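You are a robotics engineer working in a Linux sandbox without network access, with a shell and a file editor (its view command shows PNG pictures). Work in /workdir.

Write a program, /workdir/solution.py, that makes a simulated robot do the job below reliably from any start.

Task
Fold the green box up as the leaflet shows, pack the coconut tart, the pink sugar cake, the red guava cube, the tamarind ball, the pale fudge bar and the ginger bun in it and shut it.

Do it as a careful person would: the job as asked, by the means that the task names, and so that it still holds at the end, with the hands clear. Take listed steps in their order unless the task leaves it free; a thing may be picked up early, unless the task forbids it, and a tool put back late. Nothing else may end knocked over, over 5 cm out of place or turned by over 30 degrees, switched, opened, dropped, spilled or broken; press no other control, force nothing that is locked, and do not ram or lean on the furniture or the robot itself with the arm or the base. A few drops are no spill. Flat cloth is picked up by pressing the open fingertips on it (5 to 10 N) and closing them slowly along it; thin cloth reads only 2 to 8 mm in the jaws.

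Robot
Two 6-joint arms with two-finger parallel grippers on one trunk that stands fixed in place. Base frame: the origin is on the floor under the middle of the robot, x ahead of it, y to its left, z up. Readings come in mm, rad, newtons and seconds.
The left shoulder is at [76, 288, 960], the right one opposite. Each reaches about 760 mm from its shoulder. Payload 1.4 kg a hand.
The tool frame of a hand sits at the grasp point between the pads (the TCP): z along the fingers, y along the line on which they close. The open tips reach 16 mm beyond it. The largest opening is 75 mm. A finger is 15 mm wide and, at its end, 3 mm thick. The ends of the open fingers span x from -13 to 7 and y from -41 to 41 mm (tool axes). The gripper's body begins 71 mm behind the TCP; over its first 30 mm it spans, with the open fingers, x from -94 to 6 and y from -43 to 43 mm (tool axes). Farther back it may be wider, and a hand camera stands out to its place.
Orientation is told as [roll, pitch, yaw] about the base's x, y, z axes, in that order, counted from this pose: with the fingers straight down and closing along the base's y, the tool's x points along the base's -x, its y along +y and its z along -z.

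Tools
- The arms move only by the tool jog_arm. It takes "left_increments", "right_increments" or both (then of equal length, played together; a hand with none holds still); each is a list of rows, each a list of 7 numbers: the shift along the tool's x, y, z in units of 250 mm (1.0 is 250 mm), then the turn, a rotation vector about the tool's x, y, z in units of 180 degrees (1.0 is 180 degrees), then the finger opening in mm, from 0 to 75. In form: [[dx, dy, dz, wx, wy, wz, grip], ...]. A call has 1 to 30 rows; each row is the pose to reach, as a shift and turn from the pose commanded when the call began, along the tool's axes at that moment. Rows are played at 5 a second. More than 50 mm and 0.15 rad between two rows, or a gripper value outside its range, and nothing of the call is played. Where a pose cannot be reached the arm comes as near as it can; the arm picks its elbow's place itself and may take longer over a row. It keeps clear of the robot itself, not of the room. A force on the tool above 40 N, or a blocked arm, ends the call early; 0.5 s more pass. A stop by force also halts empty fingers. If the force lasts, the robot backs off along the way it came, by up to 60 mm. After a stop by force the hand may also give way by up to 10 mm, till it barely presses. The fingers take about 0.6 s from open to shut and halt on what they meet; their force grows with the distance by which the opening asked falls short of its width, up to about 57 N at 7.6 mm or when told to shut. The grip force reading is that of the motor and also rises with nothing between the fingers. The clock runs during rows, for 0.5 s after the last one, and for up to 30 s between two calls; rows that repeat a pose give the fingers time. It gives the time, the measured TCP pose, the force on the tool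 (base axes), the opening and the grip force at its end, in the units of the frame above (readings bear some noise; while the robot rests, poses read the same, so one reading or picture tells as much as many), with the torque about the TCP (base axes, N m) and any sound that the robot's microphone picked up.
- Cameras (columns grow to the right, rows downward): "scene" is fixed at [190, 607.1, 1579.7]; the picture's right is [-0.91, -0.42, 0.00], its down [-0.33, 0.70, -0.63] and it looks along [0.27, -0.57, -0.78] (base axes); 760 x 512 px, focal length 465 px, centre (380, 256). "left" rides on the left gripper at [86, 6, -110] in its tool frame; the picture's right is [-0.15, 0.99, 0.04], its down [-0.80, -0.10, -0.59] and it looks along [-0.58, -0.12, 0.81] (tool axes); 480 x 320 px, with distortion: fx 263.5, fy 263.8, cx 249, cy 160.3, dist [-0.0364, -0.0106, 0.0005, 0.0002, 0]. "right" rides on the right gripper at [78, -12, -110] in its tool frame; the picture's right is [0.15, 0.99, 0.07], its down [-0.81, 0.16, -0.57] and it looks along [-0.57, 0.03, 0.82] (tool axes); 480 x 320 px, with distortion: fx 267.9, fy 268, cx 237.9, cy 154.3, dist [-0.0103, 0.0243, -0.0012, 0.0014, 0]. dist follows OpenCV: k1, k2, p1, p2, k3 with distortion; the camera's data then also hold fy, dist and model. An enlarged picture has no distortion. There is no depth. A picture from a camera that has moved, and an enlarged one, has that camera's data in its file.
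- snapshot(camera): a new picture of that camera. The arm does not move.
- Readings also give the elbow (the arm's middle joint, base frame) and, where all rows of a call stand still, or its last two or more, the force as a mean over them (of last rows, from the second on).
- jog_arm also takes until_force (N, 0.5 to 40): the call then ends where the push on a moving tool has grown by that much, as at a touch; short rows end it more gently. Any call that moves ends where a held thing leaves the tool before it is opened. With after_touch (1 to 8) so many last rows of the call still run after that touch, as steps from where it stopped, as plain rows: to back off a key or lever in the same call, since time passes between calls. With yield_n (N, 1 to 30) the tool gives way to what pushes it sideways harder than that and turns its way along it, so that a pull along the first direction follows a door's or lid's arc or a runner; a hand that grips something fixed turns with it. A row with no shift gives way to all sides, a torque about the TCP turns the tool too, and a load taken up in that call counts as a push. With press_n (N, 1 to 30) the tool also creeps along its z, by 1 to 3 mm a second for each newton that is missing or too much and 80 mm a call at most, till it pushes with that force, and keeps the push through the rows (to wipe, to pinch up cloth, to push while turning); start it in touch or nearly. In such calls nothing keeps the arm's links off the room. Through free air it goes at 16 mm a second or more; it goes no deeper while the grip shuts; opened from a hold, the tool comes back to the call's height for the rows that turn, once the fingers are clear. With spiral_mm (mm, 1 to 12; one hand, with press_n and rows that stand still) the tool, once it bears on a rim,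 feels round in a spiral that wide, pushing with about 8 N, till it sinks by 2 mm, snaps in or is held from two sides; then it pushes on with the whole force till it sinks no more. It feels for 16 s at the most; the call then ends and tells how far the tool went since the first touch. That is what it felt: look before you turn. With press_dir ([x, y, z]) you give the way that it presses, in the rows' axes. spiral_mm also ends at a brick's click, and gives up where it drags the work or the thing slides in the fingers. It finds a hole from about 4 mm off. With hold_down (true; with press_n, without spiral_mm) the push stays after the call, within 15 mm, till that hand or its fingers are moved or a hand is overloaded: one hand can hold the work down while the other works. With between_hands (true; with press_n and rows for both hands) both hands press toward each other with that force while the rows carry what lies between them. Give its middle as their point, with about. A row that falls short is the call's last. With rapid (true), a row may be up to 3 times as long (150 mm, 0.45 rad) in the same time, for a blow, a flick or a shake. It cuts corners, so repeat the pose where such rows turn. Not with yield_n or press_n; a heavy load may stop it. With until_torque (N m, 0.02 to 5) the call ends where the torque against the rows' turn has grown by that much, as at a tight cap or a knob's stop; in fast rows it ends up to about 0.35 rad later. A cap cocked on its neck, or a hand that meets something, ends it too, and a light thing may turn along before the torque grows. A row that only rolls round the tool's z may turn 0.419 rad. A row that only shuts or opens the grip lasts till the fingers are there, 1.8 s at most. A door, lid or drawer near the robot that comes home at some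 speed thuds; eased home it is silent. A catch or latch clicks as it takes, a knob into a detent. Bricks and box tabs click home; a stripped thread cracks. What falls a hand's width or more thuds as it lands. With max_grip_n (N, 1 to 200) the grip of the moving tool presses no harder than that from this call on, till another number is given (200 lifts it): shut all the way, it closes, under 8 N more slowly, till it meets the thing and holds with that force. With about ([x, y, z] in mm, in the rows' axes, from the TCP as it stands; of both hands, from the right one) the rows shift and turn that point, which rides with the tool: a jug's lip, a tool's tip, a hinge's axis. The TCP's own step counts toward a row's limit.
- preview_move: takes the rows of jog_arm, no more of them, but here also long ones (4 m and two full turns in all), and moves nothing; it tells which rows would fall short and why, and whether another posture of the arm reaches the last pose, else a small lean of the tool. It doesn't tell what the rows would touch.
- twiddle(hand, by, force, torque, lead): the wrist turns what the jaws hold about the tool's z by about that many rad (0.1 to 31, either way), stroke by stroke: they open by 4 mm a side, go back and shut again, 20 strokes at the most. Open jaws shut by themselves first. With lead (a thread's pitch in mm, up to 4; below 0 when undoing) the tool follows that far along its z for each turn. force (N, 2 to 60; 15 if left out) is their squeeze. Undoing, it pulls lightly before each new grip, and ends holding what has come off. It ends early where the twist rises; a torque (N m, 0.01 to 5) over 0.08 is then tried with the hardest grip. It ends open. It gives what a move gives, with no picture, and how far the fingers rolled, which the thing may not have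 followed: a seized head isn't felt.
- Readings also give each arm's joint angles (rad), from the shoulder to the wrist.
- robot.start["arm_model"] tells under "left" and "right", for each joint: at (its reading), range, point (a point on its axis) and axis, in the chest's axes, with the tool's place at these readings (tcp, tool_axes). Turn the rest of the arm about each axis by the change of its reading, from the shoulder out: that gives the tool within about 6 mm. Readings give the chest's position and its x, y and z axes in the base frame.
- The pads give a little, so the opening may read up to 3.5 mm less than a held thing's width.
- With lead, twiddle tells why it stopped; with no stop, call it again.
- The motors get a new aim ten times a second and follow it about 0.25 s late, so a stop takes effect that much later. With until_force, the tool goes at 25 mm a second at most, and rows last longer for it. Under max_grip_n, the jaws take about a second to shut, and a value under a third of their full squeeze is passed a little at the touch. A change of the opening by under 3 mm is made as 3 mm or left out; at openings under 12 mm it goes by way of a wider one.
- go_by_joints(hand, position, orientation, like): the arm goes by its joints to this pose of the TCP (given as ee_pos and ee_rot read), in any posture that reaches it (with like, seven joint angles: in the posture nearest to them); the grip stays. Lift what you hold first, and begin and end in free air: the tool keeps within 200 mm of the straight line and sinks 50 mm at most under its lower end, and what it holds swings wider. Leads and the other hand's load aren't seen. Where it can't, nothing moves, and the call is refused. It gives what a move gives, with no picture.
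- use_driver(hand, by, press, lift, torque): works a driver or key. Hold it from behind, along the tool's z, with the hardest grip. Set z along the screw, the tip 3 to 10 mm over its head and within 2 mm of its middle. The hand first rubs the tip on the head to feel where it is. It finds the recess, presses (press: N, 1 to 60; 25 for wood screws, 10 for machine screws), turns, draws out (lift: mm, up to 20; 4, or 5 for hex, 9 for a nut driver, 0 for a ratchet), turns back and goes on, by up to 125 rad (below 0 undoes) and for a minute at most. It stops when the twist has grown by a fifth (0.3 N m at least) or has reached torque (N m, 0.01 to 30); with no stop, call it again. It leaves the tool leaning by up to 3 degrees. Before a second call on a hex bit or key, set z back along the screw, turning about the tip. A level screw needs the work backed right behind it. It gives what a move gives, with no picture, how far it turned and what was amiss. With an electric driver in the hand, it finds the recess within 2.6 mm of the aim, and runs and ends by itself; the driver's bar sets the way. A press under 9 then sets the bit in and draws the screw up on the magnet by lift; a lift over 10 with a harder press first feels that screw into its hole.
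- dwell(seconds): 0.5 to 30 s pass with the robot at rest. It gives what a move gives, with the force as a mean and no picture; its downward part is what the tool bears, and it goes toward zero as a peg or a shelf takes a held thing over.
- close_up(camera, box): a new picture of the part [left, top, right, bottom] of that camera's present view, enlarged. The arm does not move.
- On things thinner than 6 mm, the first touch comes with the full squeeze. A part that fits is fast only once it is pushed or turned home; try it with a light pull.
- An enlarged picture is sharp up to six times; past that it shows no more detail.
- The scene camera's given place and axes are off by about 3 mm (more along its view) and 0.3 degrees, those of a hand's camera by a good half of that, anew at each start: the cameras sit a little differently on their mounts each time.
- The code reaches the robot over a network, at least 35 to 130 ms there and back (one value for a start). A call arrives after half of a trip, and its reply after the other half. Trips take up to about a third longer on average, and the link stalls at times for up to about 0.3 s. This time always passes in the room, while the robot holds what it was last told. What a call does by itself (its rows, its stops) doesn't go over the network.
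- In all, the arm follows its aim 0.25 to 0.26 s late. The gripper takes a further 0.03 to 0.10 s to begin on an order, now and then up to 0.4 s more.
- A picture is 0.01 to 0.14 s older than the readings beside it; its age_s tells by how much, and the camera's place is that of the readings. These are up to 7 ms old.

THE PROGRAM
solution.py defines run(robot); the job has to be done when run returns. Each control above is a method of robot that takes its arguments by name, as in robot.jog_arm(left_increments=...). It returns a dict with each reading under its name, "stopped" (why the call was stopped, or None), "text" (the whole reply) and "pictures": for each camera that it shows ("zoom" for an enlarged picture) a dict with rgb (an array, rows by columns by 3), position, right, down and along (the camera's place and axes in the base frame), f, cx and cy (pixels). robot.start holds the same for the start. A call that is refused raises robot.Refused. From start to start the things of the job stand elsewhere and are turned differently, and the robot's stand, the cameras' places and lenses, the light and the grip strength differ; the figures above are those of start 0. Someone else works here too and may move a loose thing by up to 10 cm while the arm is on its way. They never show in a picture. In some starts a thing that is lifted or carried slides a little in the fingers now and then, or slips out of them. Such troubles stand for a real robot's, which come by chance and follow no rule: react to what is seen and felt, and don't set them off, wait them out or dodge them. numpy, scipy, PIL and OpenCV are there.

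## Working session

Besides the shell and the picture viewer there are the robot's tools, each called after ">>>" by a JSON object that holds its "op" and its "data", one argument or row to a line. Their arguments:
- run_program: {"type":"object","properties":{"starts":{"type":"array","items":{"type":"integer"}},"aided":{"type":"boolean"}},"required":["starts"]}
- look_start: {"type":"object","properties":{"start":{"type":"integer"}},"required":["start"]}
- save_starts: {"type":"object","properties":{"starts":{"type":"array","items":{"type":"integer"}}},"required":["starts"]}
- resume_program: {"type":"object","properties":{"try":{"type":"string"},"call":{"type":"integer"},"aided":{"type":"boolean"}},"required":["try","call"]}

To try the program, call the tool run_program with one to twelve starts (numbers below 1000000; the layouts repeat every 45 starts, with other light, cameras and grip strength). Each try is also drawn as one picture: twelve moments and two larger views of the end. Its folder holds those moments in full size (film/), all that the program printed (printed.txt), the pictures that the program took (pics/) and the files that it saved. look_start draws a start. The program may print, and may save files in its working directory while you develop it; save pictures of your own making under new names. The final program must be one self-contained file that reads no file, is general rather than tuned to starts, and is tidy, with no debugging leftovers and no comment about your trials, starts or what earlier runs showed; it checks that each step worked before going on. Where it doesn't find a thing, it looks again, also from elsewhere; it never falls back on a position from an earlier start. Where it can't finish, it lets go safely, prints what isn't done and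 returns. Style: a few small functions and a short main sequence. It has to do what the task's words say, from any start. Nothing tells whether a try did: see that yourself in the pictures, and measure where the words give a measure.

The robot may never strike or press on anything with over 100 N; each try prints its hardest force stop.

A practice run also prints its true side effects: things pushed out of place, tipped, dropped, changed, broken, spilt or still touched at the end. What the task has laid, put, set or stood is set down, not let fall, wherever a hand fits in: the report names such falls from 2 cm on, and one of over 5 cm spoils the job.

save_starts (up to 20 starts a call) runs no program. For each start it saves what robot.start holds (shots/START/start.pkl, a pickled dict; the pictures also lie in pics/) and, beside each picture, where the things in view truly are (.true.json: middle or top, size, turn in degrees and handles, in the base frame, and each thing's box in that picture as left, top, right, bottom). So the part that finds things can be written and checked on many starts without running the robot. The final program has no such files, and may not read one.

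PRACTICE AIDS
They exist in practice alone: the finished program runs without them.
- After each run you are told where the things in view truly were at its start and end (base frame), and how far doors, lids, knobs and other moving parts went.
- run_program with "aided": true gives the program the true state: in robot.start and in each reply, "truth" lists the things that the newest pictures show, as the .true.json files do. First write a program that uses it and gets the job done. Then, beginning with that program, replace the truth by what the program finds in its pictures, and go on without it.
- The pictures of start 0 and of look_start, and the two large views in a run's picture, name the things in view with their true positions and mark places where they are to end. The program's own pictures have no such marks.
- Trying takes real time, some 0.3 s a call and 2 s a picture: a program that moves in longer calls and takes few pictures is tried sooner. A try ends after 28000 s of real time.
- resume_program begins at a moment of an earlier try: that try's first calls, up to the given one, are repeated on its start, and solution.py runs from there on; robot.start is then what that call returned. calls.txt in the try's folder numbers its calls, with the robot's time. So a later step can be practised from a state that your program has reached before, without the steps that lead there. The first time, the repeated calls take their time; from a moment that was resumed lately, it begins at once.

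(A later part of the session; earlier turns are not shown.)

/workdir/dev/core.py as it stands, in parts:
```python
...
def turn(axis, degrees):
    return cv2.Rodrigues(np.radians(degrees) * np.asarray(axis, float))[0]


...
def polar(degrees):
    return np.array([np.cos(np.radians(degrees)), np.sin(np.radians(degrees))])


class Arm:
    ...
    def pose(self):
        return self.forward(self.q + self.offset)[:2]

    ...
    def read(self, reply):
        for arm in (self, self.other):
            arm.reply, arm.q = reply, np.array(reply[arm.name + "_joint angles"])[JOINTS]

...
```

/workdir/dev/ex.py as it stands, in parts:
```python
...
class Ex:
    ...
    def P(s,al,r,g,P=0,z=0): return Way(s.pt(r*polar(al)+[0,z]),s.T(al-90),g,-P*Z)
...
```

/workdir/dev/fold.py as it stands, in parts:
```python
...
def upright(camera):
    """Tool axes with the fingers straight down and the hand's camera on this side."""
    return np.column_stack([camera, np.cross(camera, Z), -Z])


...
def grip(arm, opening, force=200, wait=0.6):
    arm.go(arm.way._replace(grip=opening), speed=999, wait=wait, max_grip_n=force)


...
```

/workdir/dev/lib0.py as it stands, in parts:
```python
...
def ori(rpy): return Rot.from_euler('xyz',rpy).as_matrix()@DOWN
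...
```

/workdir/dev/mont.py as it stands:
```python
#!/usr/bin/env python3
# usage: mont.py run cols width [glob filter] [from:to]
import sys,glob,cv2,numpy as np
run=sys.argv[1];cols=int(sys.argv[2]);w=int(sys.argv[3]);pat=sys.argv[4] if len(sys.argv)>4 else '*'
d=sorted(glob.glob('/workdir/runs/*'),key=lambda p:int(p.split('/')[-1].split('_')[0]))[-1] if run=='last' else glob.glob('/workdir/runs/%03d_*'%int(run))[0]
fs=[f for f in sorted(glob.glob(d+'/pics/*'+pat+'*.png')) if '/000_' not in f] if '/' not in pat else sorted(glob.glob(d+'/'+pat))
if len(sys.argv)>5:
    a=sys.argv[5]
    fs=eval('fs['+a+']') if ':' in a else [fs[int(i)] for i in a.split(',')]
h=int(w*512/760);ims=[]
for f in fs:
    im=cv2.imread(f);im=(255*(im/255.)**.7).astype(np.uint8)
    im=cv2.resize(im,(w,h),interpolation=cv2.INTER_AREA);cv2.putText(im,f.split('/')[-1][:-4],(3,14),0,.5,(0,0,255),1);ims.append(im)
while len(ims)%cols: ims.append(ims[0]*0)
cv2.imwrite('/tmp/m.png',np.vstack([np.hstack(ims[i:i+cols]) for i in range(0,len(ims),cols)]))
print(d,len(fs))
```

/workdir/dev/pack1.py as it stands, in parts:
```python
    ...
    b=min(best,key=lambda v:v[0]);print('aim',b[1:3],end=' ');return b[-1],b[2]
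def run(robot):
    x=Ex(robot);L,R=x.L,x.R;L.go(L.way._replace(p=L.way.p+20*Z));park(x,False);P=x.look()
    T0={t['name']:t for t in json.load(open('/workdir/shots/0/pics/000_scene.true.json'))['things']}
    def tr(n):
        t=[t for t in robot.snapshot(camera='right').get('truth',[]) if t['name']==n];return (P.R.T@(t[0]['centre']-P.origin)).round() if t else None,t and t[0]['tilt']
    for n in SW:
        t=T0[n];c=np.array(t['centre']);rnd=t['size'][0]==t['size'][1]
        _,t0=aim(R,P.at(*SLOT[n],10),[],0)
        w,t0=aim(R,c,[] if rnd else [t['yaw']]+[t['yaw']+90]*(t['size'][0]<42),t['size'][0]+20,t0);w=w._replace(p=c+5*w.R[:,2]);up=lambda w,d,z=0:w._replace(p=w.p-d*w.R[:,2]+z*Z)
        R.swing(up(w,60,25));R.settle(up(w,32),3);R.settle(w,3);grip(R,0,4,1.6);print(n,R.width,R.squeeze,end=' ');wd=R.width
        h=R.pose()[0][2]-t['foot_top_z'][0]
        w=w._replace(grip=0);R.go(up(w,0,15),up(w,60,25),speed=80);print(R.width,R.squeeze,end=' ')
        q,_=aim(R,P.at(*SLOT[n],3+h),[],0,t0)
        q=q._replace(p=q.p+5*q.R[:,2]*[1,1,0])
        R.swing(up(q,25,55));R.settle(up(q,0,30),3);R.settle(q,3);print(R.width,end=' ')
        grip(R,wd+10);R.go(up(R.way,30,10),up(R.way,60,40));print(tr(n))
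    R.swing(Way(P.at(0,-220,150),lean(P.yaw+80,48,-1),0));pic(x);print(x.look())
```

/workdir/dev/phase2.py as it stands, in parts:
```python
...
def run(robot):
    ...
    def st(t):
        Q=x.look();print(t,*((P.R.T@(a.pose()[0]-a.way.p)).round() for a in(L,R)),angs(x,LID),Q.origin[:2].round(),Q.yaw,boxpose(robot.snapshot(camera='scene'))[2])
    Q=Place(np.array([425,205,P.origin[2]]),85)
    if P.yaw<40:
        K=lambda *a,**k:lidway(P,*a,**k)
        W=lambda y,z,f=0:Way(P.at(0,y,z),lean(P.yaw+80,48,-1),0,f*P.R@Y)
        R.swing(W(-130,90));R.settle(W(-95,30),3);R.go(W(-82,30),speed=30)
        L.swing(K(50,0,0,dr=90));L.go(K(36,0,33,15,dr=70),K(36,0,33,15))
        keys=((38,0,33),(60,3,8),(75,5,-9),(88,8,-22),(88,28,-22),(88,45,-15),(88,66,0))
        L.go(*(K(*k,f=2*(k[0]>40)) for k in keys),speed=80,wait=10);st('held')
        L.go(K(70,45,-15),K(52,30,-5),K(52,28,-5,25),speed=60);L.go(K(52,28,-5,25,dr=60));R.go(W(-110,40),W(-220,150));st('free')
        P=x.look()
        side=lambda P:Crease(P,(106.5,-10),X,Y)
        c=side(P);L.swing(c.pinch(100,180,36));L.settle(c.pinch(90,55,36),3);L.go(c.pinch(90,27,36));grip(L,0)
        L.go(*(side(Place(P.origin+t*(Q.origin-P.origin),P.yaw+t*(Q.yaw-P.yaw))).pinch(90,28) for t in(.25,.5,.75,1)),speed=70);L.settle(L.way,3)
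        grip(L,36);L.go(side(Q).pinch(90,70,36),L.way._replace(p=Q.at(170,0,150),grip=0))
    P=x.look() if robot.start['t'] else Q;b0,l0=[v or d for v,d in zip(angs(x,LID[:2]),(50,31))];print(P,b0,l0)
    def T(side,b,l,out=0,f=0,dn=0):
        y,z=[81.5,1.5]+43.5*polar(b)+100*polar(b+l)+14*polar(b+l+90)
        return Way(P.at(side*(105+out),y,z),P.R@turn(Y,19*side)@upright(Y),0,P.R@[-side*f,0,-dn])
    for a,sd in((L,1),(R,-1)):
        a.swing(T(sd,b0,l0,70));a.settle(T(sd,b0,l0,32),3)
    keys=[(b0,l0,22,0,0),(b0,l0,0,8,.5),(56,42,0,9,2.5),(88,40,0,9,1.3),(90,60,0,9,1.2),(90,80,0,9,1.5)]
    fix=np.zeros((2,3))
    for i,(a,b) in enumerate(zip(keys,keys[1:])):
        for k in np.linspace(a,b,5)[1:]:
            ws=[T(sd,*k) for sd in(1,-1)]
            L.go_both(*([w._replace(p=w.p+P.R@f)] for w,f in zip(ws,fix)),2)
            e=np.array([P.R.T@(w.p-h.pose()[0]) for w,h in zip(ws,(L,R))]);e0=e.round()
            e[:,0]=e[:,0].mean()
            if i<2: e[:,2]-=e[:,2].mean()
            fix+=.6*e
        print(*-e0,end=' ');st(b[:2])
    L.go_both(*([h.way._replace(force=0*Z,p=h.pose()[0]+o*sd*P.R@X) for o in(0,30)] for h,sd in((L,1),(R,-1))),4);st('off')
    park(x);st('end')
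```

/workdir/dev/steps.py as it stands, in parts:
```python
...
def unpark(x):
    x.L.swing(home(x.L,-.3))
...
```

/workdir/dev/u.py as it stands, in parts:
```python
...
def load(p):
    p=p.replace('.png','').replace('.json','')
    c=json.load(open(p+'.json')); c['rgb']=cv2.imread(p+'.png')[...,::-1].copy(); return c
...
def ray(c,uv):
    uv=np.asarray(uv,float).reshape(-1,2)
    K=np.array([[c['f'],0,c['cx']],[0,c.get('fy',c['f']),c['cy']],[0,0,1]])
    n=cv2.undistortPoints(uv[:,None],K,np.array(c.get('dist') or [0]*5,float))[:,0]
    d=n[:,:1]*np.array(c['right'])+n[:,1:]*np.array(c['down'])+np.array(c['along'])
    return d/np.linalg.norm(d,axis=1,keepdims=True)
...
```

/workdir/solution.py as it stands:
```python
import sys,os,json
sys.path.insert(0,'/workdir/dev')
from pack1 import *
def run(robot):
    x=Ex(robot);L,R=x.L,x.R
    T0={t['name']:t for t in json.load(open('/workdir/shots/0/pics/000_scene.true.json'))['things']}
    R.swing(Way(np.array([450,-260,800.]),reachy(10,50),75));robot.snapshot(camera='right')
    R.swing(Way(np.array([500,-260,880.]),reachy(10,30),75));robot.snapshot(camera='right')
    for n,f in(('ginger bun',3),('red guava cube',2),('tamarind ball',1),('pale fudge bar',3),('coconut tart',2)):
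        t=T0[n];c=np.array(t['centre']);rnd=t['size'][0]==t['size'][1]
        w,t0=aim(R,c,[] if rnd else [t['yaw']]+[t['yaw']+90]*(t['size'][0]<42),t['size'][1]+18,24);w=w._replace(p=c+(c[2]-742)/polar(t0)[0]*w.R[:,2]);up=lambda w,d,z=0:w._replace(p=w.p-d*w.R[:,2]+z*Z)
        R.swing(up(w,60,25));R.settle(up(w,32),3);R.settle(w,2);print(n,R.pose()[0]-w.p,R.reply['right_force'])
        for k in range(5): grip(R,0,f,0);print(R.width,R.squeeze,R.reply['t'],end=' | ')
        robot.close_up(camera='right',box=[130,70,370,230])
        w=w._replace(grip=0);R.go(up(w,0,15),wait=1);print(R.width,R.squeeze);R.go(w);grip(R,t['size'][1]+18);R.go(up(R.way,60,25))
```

>>> {"op": "run_program", "data": {
  "starts": [0],
  "aided": true
}}

```text
start 0: the program ran to its end; ended at 93 s after 84 calls; force stops 0; side effects: none; picture: runs/088_start0/film.png
truly, at the start (base frame, mm): green box middle [428.0, 93.0, 738.0], turned 19.0 degrees; coconut tart middle [664.0, -187.0, 751.0], turned -24.0 degrees; green box inside top [427.0, 95.0, 739.0], turned 19.0 degrees; pink sugar cake middle [620.0, -255.0, 752.0], turned -53.0 degrees; red guava cube middle [514.0, -202.0, 752.0], turned 165.0 degrees; tamarind ball middle [566.0, -325.0, 753.0], turned 88.0 degrees; pale fudge bar middle [590.0, -146.0, 750.0], turned -166.0 degrees; ginger bun middle [499.0, -278.0, 752.0], turned 173.0 degrees; green box left side middle [307.0, 51.0, 738.0], turned to 0.0 degrees (shut 90.0, open 0.0); green box left back ear middle [273.0, 149.0, 738.0], turned to 0.0 degrees (shut 90.0, open 0.0); green box left front ear middle [341.0, -48.0, 738.0], turned to 0.0 degrees (shut 90.0, open 0.0); green box back wall middle [394.0, 191.0, 738.0], turned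 to -0.0 degrees (shut 90.0, open 0.0); green box front wall middle [462.0, -4.0, 738.0], turned to -0.0 degrees (shut 90.0, open 0.0); green box wall top middle [470.0, -28.0, 738.0], turned to -0.0 degrees (shut 90.0, open 0.0); green box left lid wing middle [249.0, 248.0, 738.0], turned to 0.0 degrees (shut 90.0, open 0.0); green box inner wall middle [478.0, -51.0, 738.0], turned to 0.0 degrees (shut 90.0, open 0.0)
truly, at the end (base frame, mm): green box middle [428.0, 93.0, 738.0], turned 19.0 degrees; coconut tart middle [656.0, -176.0, 750.0], turned -41.0 degrees; green box inside top [427.0, 95.0, 739.0], turned 19.0 degrees; pink sugar cake middle [623.0, -257.0, 752.0], turned -54.0 degrees; red guava cube middle [515.0, -212.0, 752.0], turned 161.0 degrees; tamarind ball middle [571.0, -341.0, 753.0], turned 94.0 degrees; pale fudge bar middle [597.0, -157.0, 750.0], turned -165.0 degrees; ginger bun middle [499.0, -288.0, 752.0], turned 168.0 degrees; baking tray middle [575.0, -227.0, 740.0], turned -34.0 degrees; green box left side middle [307.0, 51.0, 738.0], turned to 0.0 degrees (shut 90.0, open 0.0); green box left back ear middle [273.0, 149.0, 738.0], turned to 0.0 degrees (shut 90.0, open 0.0); green box inner wall middle [478.0, -51.0, 738.0], turned to 0.0 degrees (shut 90.0, open 0.0); green box left front ear middle [341.0, -48.0, 738.0], turned to 0.0 degrees (shut 90.0, open 0.0); green box back wall middle [394.0, 191.0, 738.0], turned to -0.0 degrees (shut 90.0, open 0.0); green box front wall middle [462.0, -4.0, 738.0], turned to -0.0 degrees (shut 90.0, open 0.0); green box wall top middle [470.0, -28.0, 738.0], turned to -0.0 degrees (shut 90.0, open 0.0)
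truly, parts that move: green box left side turns from 90 (shut) to 0 (open) degrees: 0 at the start, 0 to 0 on the way, 0 at the end; green box left back ear turns from 90 (shut) to 0 (open) degrees: 0 at the start, 0 to 0 on the way, 0 at the end; green box left front ear turns from 90 (shut) to 0 (open) degrees: 0 at the start, 0 to 0 on the way, 0 at the end; green box back wall turns from 90 (shut) to 0 (open) degrees: -0 at the start, -0 to -0 on the way, -0 at the end; green box front wall turns from 90 (shut) to 0 (open) degrees: -0 at the start, -0 to -0 on the way, -0 at the end; green box wall top turns from 90 (shut) to 0 (open) degrees: -0 at the start, -0 to -0 on the way, -0 at the end; green box left lid wing turns from 90 (shut) to 0 (open) degrees: 0 at the start, 0 to 0 on the way, 0 at the end; green box inner wall turns from 90 (shut) to 0 (open) degrees: 0 at the start, 0 to 0 on the way, 0 at the end
aim (0, 24) ginger bun [-1.5  0.9 -0.9] [-6.7, -0.5, 1.9]
56.1 0.0 11.7 | 45.5 8.6 12.4 | 40.9 3.4 13.2 | 40.9 3.2 13.9 | 40.9 3.9 14.7 | 40.9 3.6
aim (-30, 24) red guava cube [ 0.5 -0.4  0.4] [-7.6, -1.9, 2.0]
38.9 0.0 27.7 | 30.4 3.1 28.4 | 30.4 3.0 29.2 | 30.4 2.7 30.0 | 30.6 2.1 30.8 | 30.4 2.8
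aim (0, 24) tamarind ball [-0.7 -1.2 -1.8] [-8.8, 0.3, 2.4]
35.0 2.2 47.2 | 35.0 1.7 48.0 | 35.0 1.7 48.7 | 35.0 1.8 49.5 | 35.0 1.9 50.2 | 34.8 1.3
aim (0, 24) pale fudge bar [-0.  -0.4 -1.7] [8.5, 2.3, -1.6]
26.8 0.1 65.0 | 24.4 3.9 65.8 | 24.4 3.7 66.5 | 24.4 3.7 67.2 | 24.4 3.7 68.0 | 24.4 3.5
aim (0, 33) coconut tart [11.1  3.3 15. ] [-5.1, -0.5, 8.9]
45.1 0.5 83.9 | 33.7 1.7 84.8 | 29.7 1.6 86.0 | 29.7 1.3 86.7 | 29.7 1.3 87.5 | 5.5 0.3
```

```bash
cd /workdir && python3 dev/mont.py last 4 480
```

```text
/workdir/runs/088_start0 8
```

View /tmp/m.png

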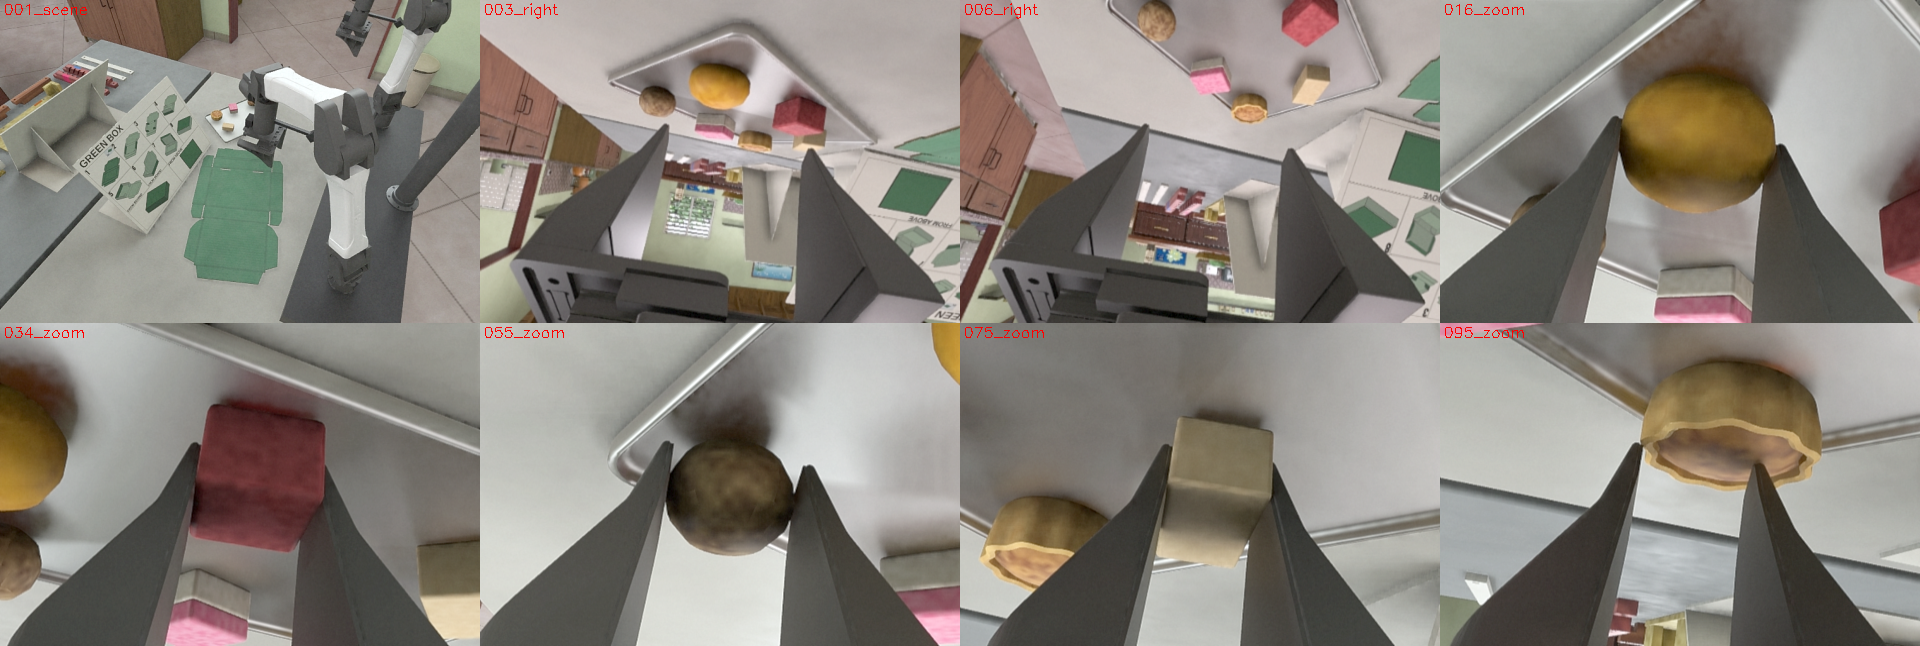

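```bash
cd /workdir && python3 - <<'E'
s=open('dev/pack1.py').read()
s=s.replace("c=np.array(t['centre']);","c=np.array(t['centre'])+[-3,12,0];").replace("p=c+5*w.R[:,2]","p=c+(c[2]-741)/polar(t0)[0]*w.R[:,2]").replace("grip(R,0,4,1.6)","grip(R,0,3,1.6)").replace("q.p+5*q.R[:,2]*[1,1,0]","q.p+10*q.R[:,2]*[1,1,0]+4*Z")
open('dev/pack1.py','w').write(s)
s=open('dev/phase2.py').read()
s=s.replace("def run(robot):\n    x=Ex(robot);L,R=x.L,x.R;P=x.look()","import pack1\ndef run(robot):\n    x=Ex(robot);L,R=x.L,x.R;P=x.look()\n    if robot.start['t']<1200: pack1.Ex=lambda r:x;pack1.run(robot);grip(R,0);unpark(x)")
s=s.replace("(88,45,-15),(88,66,0))","(88,45,-15),(88,54,-8))")
s=s.replace("""+100*polar(b+l)+14*polar(b+l+90)""","""+95*polar(b+l)+15*polar(b+l+90)""").replace("P.R@turn(Y,19*side)@upright(Y)","P.R@turn(X,-np.interp(b+l,[100,170],[48,32]))@turn(Y,22*side)@upright(Y)")
s=s.replace("keys=[(b0,l0,22,0,0),(b0,l0,0,8,.5),(56,42,0,9,2.5),(88,40,0,9,1.3),(90,60,0,9,1.2),(90,80,0,9,1.5)]","keys=[(b0,l0,22,0,0),(b0+3,l0+3,0,8,0),(72,36,0,8,1),(88,40,0,8,1),(90,60,0,8,1),(90,80,0,8,1.5)]")
s=s.replace("print(*-e0,end=' ');st(b[:2])","print(*-e0,end=' ');st(b[1]);[robot.snapshot(camera=h) for h in('left','right')]\n        if e0[0,0]-e0[1,0]>45: break")
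s=s.replace("print(t,*((P.R.T@(a.pose()[0]-a.way.p)).round() for a in(L,R)),","print(t,")
open('solution.py','w').write(s)
E
python3 dev/dry.py 365 171 0 30 2>&1| tail -2 | cut -c1-300
```

```text
end [None, None, None, None] [365. 171.] 0.0 0
{'w': (244, 'run:18', [-20.0, -124.0, 127.0], [-1.0, 0.0, -0.3], 79), 'z': (45, 'grip:50', [133.0, -472.0, 5.0], [-0.8, 0.2, -0.5], 282), 'b': (94, 'run:18', [-20.0, -124.0, 127.0], [-1.0, 0.0, -0.3], 79)}
```

>>> {"op": "resume_program", "data": {
  "try": "083_start0",
  "call": 840,
  "aided": true
}}

```text
start 0: the program crashed; ended at 1327 s after 85 calls; force stops 0; side effects: pink sugar cake was let fall 3 cm into its place; picture: runs/089_start0/film.png
truly, at the start (base frame, mm): green box middle [428.0, 93.0, 738.0], turned 19.0 degrees; coconut tart middle [664.0, -187.0, 751.0], turned -24.0 degrees; green box inside top [427.0, 95.0, 739.0], turned 19.0 degrees; pink sugar cake middle [620.0, -255.0, 752.0], turned -53.0 degrees; red guava cube middle [514.0, -202.0, 752.0], turned 165.0 degrees; tamarind ball middle [566.0, -325.0, 753.0], turned 88.0 degrees; pale fudge bar middle [590.0, -146.0, 750.0], turned -166.0 degrees; ginger bun middle [499.0, -278.0, 752.0], turned 173.0 degrees; green box left side middle [307.0, 51.0, 738.0], turned to 0.0 degrees (shut 90.0, open 0.0); green box left back ear middle [273.0, 149.0, 738.0], turned to 0.0 degrees (shut 90.0, open 0.0); green box left front ear middle [341.0, -48.0, 738.0], turned to 0.0 degrees (shut 90.0, open 0.0); green box back wall middle [394.0, 191.0, 738.0], turned to -0.0 degrees (shut 90.0, open 0.0); green box front wall middle [462.0, -4.0, 738.0], turned to -0.0 degrees (shut 90.0, open 0.0); green box wall top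 middle [470.0, -28.0, 738.0], turned to -0.0 degrees (shut 90.0, open 0.0); green box left lid wing middle [249.0, 248.0, 738.0], turned to 0.0 degrees (shut 90.0, open 0.0); green box inner wall middle [478.0, -51.0, 738.0], turned to 0.0 degrees (shut 90.0, open 0.0)
truly, at the end (base frame, mm): green box middle [362.0, 168.0, 738.0], turned -1.0 degrees; coconut tart middle [664.0, -187.0, 751.0], turned -24.0 degrees; green box inside top [362.0, 170.0, 739.0], turned -1.0 degrees; pink sugar cake middle [599.0, -251.0, 757.0], turned -143.0 degrees; red guava cube middle [438.0, 203.0, 751.0], turned -127.0 degrees; tamarind ball middle [310.0, 208.0, 752.0], turned 153.0 degrees; pale fudge bar middle [426.0, 139.0, 749.0], turned -130.0 degrees; ginger bun middle [372.0, 207.0, 751.0], turned -136.0 degrees; baking tray middle [572.0, -225.0, 740.0], turned -33.0 degrees; green box left lid wing middle [252.0, 344.0, 819.0], turned to 50.0 degrees (shut 90.0, open 0.0); green box lid flap middle [365.0, 398.0, 864.0], turned to 98.3 degrees (shut 90.0, open 0.0); green box lid middle [364.0, 347.0, 807.0], turned to -0.1 degrees (shut 90.0, open 0.0); green box wall top middle [361.0, 90.0, 781.0], turned to 81.1 degrees (shut 90.0, open 0.0); green box inner wall middle [362.0, 93.0, 761.0], turned to 97.9 degrees (shut 90.0, open 0.0); leaflet middle [709.0, 161.0, 869.0], turned -90.0 degrees
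truly, parts that move: green box left side turns from 90 (shut) to 0 (open) degrees: 0 at the start, 0 to 89.3 on the way, 89.3 at the end; green box left back ear turns from 90 (shut) to 0 (open) degrees: 0 at the start, 0 to 87.2 on the way, 87.2 at the end; green box left front ear turns from 90 (shut) to 0 (open) degrees: 0 at the start, 0 to 0 on the way, 0 at the end; green box back wall turns from 90 (shut) to 0 (open) degrees: -0 at the start, -0 to 36.1 on the way, 35.6 at the end; green box front wall turns from 90 (shut) to 0 (open) degrees: -0 at the start, -0 to 89.4 on the way, 89.4 at the end; green box wall top turns from 90 (shut) to 0 (open) degrees: -0 at the start, -0 to 81.1 on the way, 81.1 at the end; green box left lid wing turns from 90 (shut) to 0 (open) degrees: 0 at the start, 0 to 50 on the way, 50 at the end; green box inner wall turns from 90 (shut) to 0 (open) degrees: 0 at the start, 0 to 97.9 on the way, 97.9 at the end
STATE OFF 3.7
aim (0, 27) aim (0, 27) ginger bun 41.1 9.6 40.3 4.7 aim (0, 27) 40.3 (array([ 7., 37., 15.]), 0)
aim (0, 33) aim (-30, 33) red guava cube 29.9 4.7 29.9 4.3 aim (0, 33) 29.9 (array([73., 33., 15.]), 0)
aim (0, 21) aim (0, 21) tamarind ball 34.8 3.6 34.8 4.0 aim (0, 21) 34.8 (array([-55.,  38.,  16.]), 0)
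aim (0, 24) aim (0, 24) pale fudge bar 30.8 0.2 22.2 7.4 aim (0, 24) 22.4 (array([ 61., -32.,  13.]), 0)
aim (0, 12) aim (30, 21) pink sugar cake 37.8 2.5 Traceback (most recent call last):
  File "<frozen runpy>", line 203, in _run_module_as_main
  File "<frozen runpy>", line 88, in _run_code
  File "solution.py", line 8, in run
    if robot.start['t']<1200: pack1.Ex=lambda r:x;pack1.run(robot);grip(R,0);unpark(x)
                                                  ~~~~~~~~~^^^^^^^
  File "/workdir/dev/pack1.py", line 26, in run
    w=w._replace(grip=0);R.go(up(w,0,15),up(w,60,25),speed=80);print(R.width,R.squeeze,end=' ')
                         ~~~~^^^^^^^^^^^^^^^^^^^^^^^^^^^^^^^^^
  File "/workdir/dev/core.py", line 115, in go
    self.play(path + path[-1:] * int(5 * wait), options)
    ~~~~~~~~~^^^^^^^^^^^^^^^^^^^^^^^^^^^^^^^^^^^^^^^^^^^
  File "/workdir/dev/ex.py", line 11, in play
    try: _play(s,*a)
         ~~~~~^^^^^^
  File "/workdir/dev/core.py", line 183, in play
    raise Trouble(reply["stopped"] or [l for l in reply["text"].split("\n") if "out of reach" in l][0])
core.Trouble: stopped in row 7 (right hand): the held thing left the tool; the commanded pose is now the measured one
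```

```bash
cd /workdir && sed -i "s/    if robot.start\['t'\]<1200: pack1.Ex=lambda r:x;pack1.run(robot);grip(R,0);unpark(x)/    if P.yaw<40: R.swing(Way(P.at(0,-220,150),lean(P.yaw+80,48,-1),0));grip(R,0);unpark(x)/" solution.py && python3 dev/dry.py 365 171 0 30 2>&1| tail -1 | cut -c1-300; tail -1 runs/089_start0/calls.txt
```

```text
{'w': (244, 'run:18', [-20.0, -124.0, 127.0], [-1.0, 0.0, -0.3], 79), 'z': (53, 'run:15', [-20.0, -204.0, 30.0], [-1.0, 0.2, -0.0], 112), 'b': (94, 'run:18', [-20.0, -124.0, 127.0], [-1.0, 0.0, -0.3], 79)}
925 1326.8 s jog_arm
```

>>> {"op": "resume_program", "data": {
  "try": "089_start0",
  "call": 925,
  "aided": true
}}

```text
start 0: the program ran to its end; ended at 1414 s after 67 calls; force stops 0; side effects: sweet box lid is still touched; picture: runs/090_start0/film.png
truly, at the start (base frame, mm): green box middle [428.0, 93.0, 738.0], turned 19.0 degrees; coconut tart middle [664.0, -187.0, 751.0], turned -24.0 degrees; green box inside top [427.0, 95.0, 739.0], turned 19.0 degrees; pink sugar cake middle [620.0, -255.0, 752.0], turned -53.0 degrees; red guava cube middle [514.0, -202.0, 752.0], turned 165.0 degrees; tamarind ball middle [566.0, -325.0, 753.0], turned 88.0 degrees; pale fudge bar middle [590.0, -146.0, 750.0], turned -166.0 degrees; ginger bun middle [499.0, -278.0, 752.0], turned 173.0 degrees; green box left side middle [307.0, 51.0, 738.0], turned to 0.0 degrees (shut 90.0, open 0.0); green box left back ear middle [273.0, 149.0, 738.0], turned to 0.0 degrees (shut 90.0, open 0.0); green box left front ear middle [341.0, -48.0, 738.0], turned to 0.0 degrees (shut 90.0, open 0.0); green box back wall middle [394.0, 191.0, 738.0], turned to -0.0 degrees (shut 90.0, open 0.0); green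 box front wall middle [462.0, -4.0, 738.0], turned to -0.0 degrees (shut 90.0, open 0.0); green box wall top middle [470.0, -28.0, 738.0], turned to -0.0 degrees (shut 90.0, open 0.0); green box left lid wing middle [249.0, 248.0, 738.0], turned to 0.0 degrees (shut 90.0, open 0.0); green box inner wall middle [478.0, -51.0, 738.0], turned to 0.0 degrees (shut 90.0, open 0.0)
truly, at the end (base frame, mm): green box middle [431.0, 184.0, 738.0], turned 90.0 degrees; coconut tart middle [664.0, -187.0, 751.0], turned -24.0 degrees; green box inside top [429.0, 184.0, 739.0], turned 90.0 degrees; pink sugar cake middle [599.0, -251.0, 757.0], turned -143.0 degrees; red guava cube middle [395.0, 259.0, 751.0], turned -36.0 degrees; tamarind ball middle [391.0, 130.0, 752.0], turned -116.0 degrees; pale fudge bar middle [458.0, 248.0, 749.0], turned -39.0 degrees; ginger bun middle [392.0, 193.0, 751.0], turned -45.0 degrees; green box left lid wing middle [318.0, 71.0, 852.0], turned to 50.2 degrees (shut 90.0, open 0.0); green box lid flap middle [307.0, 183.0, 922.0], turned to 98.3 degrees (shut 90.0, open 0.0); green box lid middle [306.0, 183.0, 846.0], turned to 26.6 degrees (shut 90.0, open 0.0); green box back wall middle [336.0, 183.0, 755.0], turned to 51.1 degrees (shut 90.0, open 0.0); green box right lid wing middle [318.0, 296.0, 852.0], turned to 51.3 degrees (shut 90.0, open 0.0); green box left side middle [431.0, 77.0, 760.0], turned to 89.3 degrees (shut 90.0, open 0.0); green box right back ear middle [352.0, 266.0, 759.0], turned to 89.1 degrees (shut 90.0, open 0.0); green box wall top middle [510.0, 184.0, 781.0], turned to 81.1 degrees (shut 90.0, open 0.0)
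truly, parts that move: green box left side turns from 90 (shut) to 0 (open) degrees: 0 at the start, 0 to 89.3 on the way, 89.3 at the end; green box left back ear turns from 90 (shut) to 0 (open) degrees: 0 at the start, 0 to 90.1 on the way, 88.4 at the end; green box left front ear turns from 90 (shut) to 0 (open) degrees: 0 at the start, 0 to 0 on the way, 0 at the end; green box back wall turns from 90 (shut) to 0 (open) degrees: -0 at the start, -0 to 90.6 on the way, 51.1 at the end; green box front wall turns from 90 (shut) to 0 (open) degrees: -0 at the start, -0 to 89.4 on the way, 89.4 at the end; green box wall top turns from 90 (shut) to 0 (open) degrees: -0 at the start, -0 to 81.1 on the way, 81.1 at the end; green box left lid wing turns from 90 (shut) to 0 (open) degrees: 0 at the start, 0 to 54 on the way, 50.2 at the end; green box inner wall turns from 90 (shut) to 0 (open) degrees: 0 at the start, 0 to 97.9 on the way, 97.9 at the end
held [90.6, 48.8, 49.7, 50.3] [363. 163.] -1.0 0
free [48.1, 25.8, 49.7, 50.3] [363. 163.] -1.0 0
Place(origin=array([423. , 205. , 736.3]), yaw=84.0) 50 25.7
[-29.   4.  10.] [35.  9. 19.] 28.7 [60.6, 28.2, 50.2, 51.5] [430. 187.] 89.0 0
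off [51.1, 26.6, 50.2, 51.4] [431. 184.] 90.0 0
end [51.1, 26.6, 50.2, 51.3] [431. 184.] 90.0 0
```

```bash
cd /workdir && ls runs/090_start0/pics | grep png | tail -22 | tr '\n' ' '; python3 dev/mont.py last 2 600 '[tf]' -6:-2; tail -36 runs/090_start0/calls.txt | cut -c1-17 | tr '\n' ';'
```

```text
1031_scene.png 1032_scene.png 1033_scene.png 1043_scene.png 1044_scene.png 1045_left.png 1046_right.png 1057_scene.png 1058_scene.png 1059_left.png 1060_scene.png 1061_left.png 1062_right.png 1064_scene.png 1065_scene.png 1066_scene.png 1070_scene.png 1071_scene.png 1072_zoom.png 1073_scene.png 1074_scene.png 1075_scene.png /workdir/runs/090_start0 3
957 1385.6 s jog_;958 1387.4 s jog_;959 1389.3 s jog_;960 1389.4 s snap;961 1389.4 s snap;962 1389.5 s snap;963 1389.5 s snap;964 1392.3 s jog_;965 1393.8 s jog_;966 1394.8 s jog_;967 1397.8 s jog_;968 1399.3 s jog_;969 1400.2 s jog_;970 1401.2 s jog_;971 1402.2 s jog_;972 1403.2 s jog_;973 1404.4 s jog_;974 1404.5 s snap;975 1404.5 s snap;976 1404.5 s snap;977 1404.6 s snap;978 1404.7 s snap;979 1404.7 s snap;980 1406.8 s jog_;981 1406.9 s snap;982 1406.9 s snap;983 1407.0 s snap;984 1407.8 s jog_;985 1410.4 s jog_;986 1413.3 s jog_;987 1413.4 s snap;988 1413.4 s snap;989 1413.5 s clos;990 1413.5 s snap;991 1413.6 s snap;992 1413.6 s snap;
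```

View /tmp/m.png

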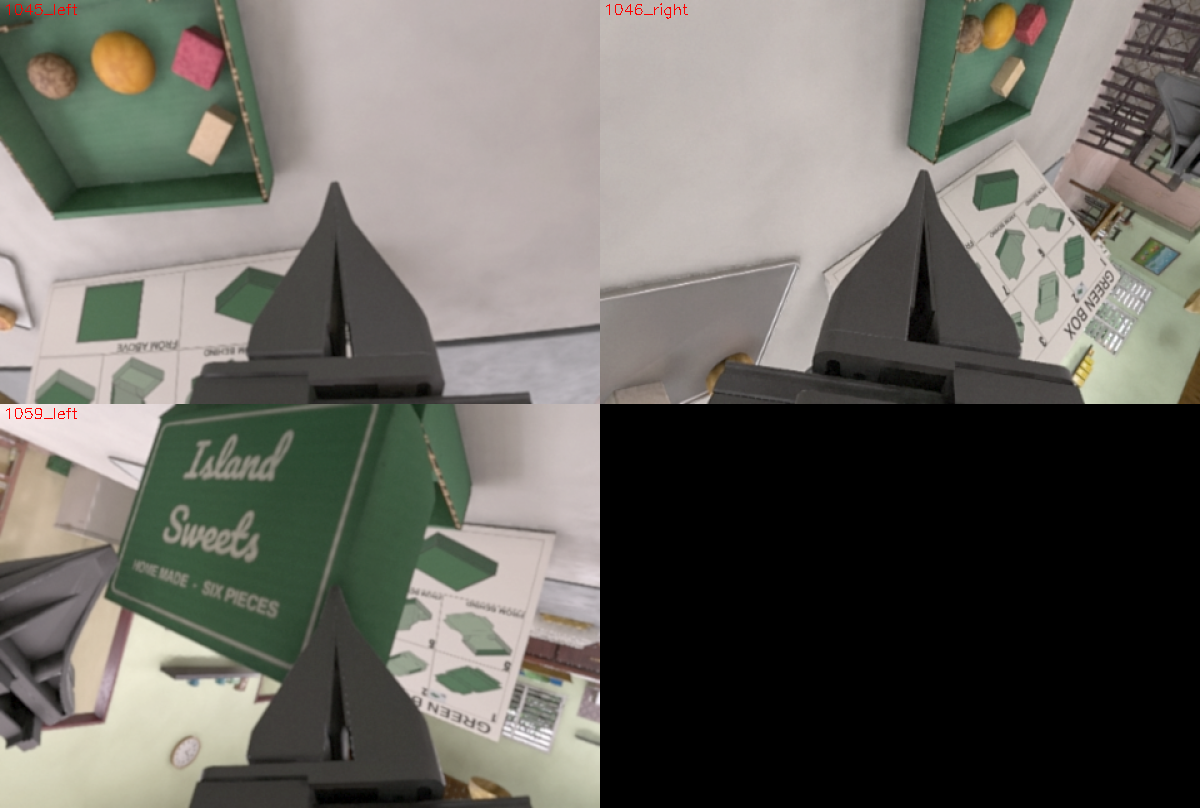

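```bash
cd /workdir/dev && python3 - <<'E'
from u import *
import pickle
from lib0 import ori
st=pickle.load(open('/workdir/shots/0/start.pkl','rb'));c=st['pictures']['left'];R=ori(st['left_ee_rot']);p=np.array(st['left_ee_pos'])
im=load('/workdir/runs/090_start0/pics/1045_left.png')['rgb'].astype(int)
m=((im.max(2)<75)&(np.ptp(im,axis=2)<14)).astype(np.uint8)
n,lab=cv2.connectedComponents(m);m=lab==lab[240,250]
o=R.T@(c['position']-p)
for v in range(146,285,9):
    us=np.flatnonzero(m[v])
    if len(us)==0: continue
    d=ray(c,[[us[0],v],[us[-1]+1,v]])@R;P=o+d*((7-o[0])/d[:,:1])
    print(v,(16-P[:,2]).round(0),P[:,1].round(1),end=' ; ')
E
```

```text
Traceback (most recent call last):
  File "<stdin>", line 12, in <module>
  File "/workdir/dev/u.py", line 16, in ray
    n=cv2.undistortPoints(uv[:,None],K,np.array(c.get('dist') or [0]*5,float))[:,0]
                                                ^^^^^^^^^^^^^^^^^^^^^^
ValueError: The truth value of an array with more than one element is ambiguous. Use a.any() or a.all()
```

```bash
cd /workdir/dev && python3 - <<'E'
from u import *
import pickle
from lib0 import ori
st=pickle.load(open('/workdir/shots/0/start.pkl','rb'));c=st['pictures']['left'];c['dist']=list(c['dist']);R=ori(st['left_ee_rot']);p=np.array(st['left_ee_pos'])
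im=load('/workdir/runs/090_start0/pics/1045_left.png')['rgb'].astype(int)
m=((im.max(2)<75)&(np.ptp(im,axis=2)<14)).astype(np.uint8)
n,lab=cv2.connectedComponents(m);m=lab==lab[240,250]
o=R.T@(c['position']-p)
for v in range(146,285,9):
    us=np.flatnonzero(m[v])
    if len(us)==0: continue
    d=ray(c,[[us[0],v],[us[-1]+1,v]])@R;P=o+d*((7-o[0])/d[:,:1])
    print((16-P[:,2]).round(0),P[:,1].round(1),end=' ; ')
print(c.keys())
E
```

```text
[2. 3.] [-1.3  2.1] ; [11. 12.] [-2.9  3.4] ; [18. 20.] [-4.5  5.1] ; [25. 27.] [-5.9  6.2] ; [32. 34.] [-7.6  9. ] ; [38. 40.] [-10.2  11.6] ; [43. 46.] [-12.5  14.3] ; [48. 52.] [-14.8  16.5] ; [52. 56.] [-32.5  18.4] ; [56. 61.] [-35.8  20.3] ; [61. 65.] [-38.4  22. ] ; [65. 69.] [-37.2  23.2] ; [70. 73.] [-24.   24.1] ; [73. 79.] [-24.4  60.3] ; [77. 80.] [-24.5  34.3] ; [80. 82.] [-24.2  24.3] ; dict_keys(['position', 'right', 'down', 'along', 'f', 'cx', 'cy', 'fy', 'dist', 'model', 'age_s', 'rgb'])
```

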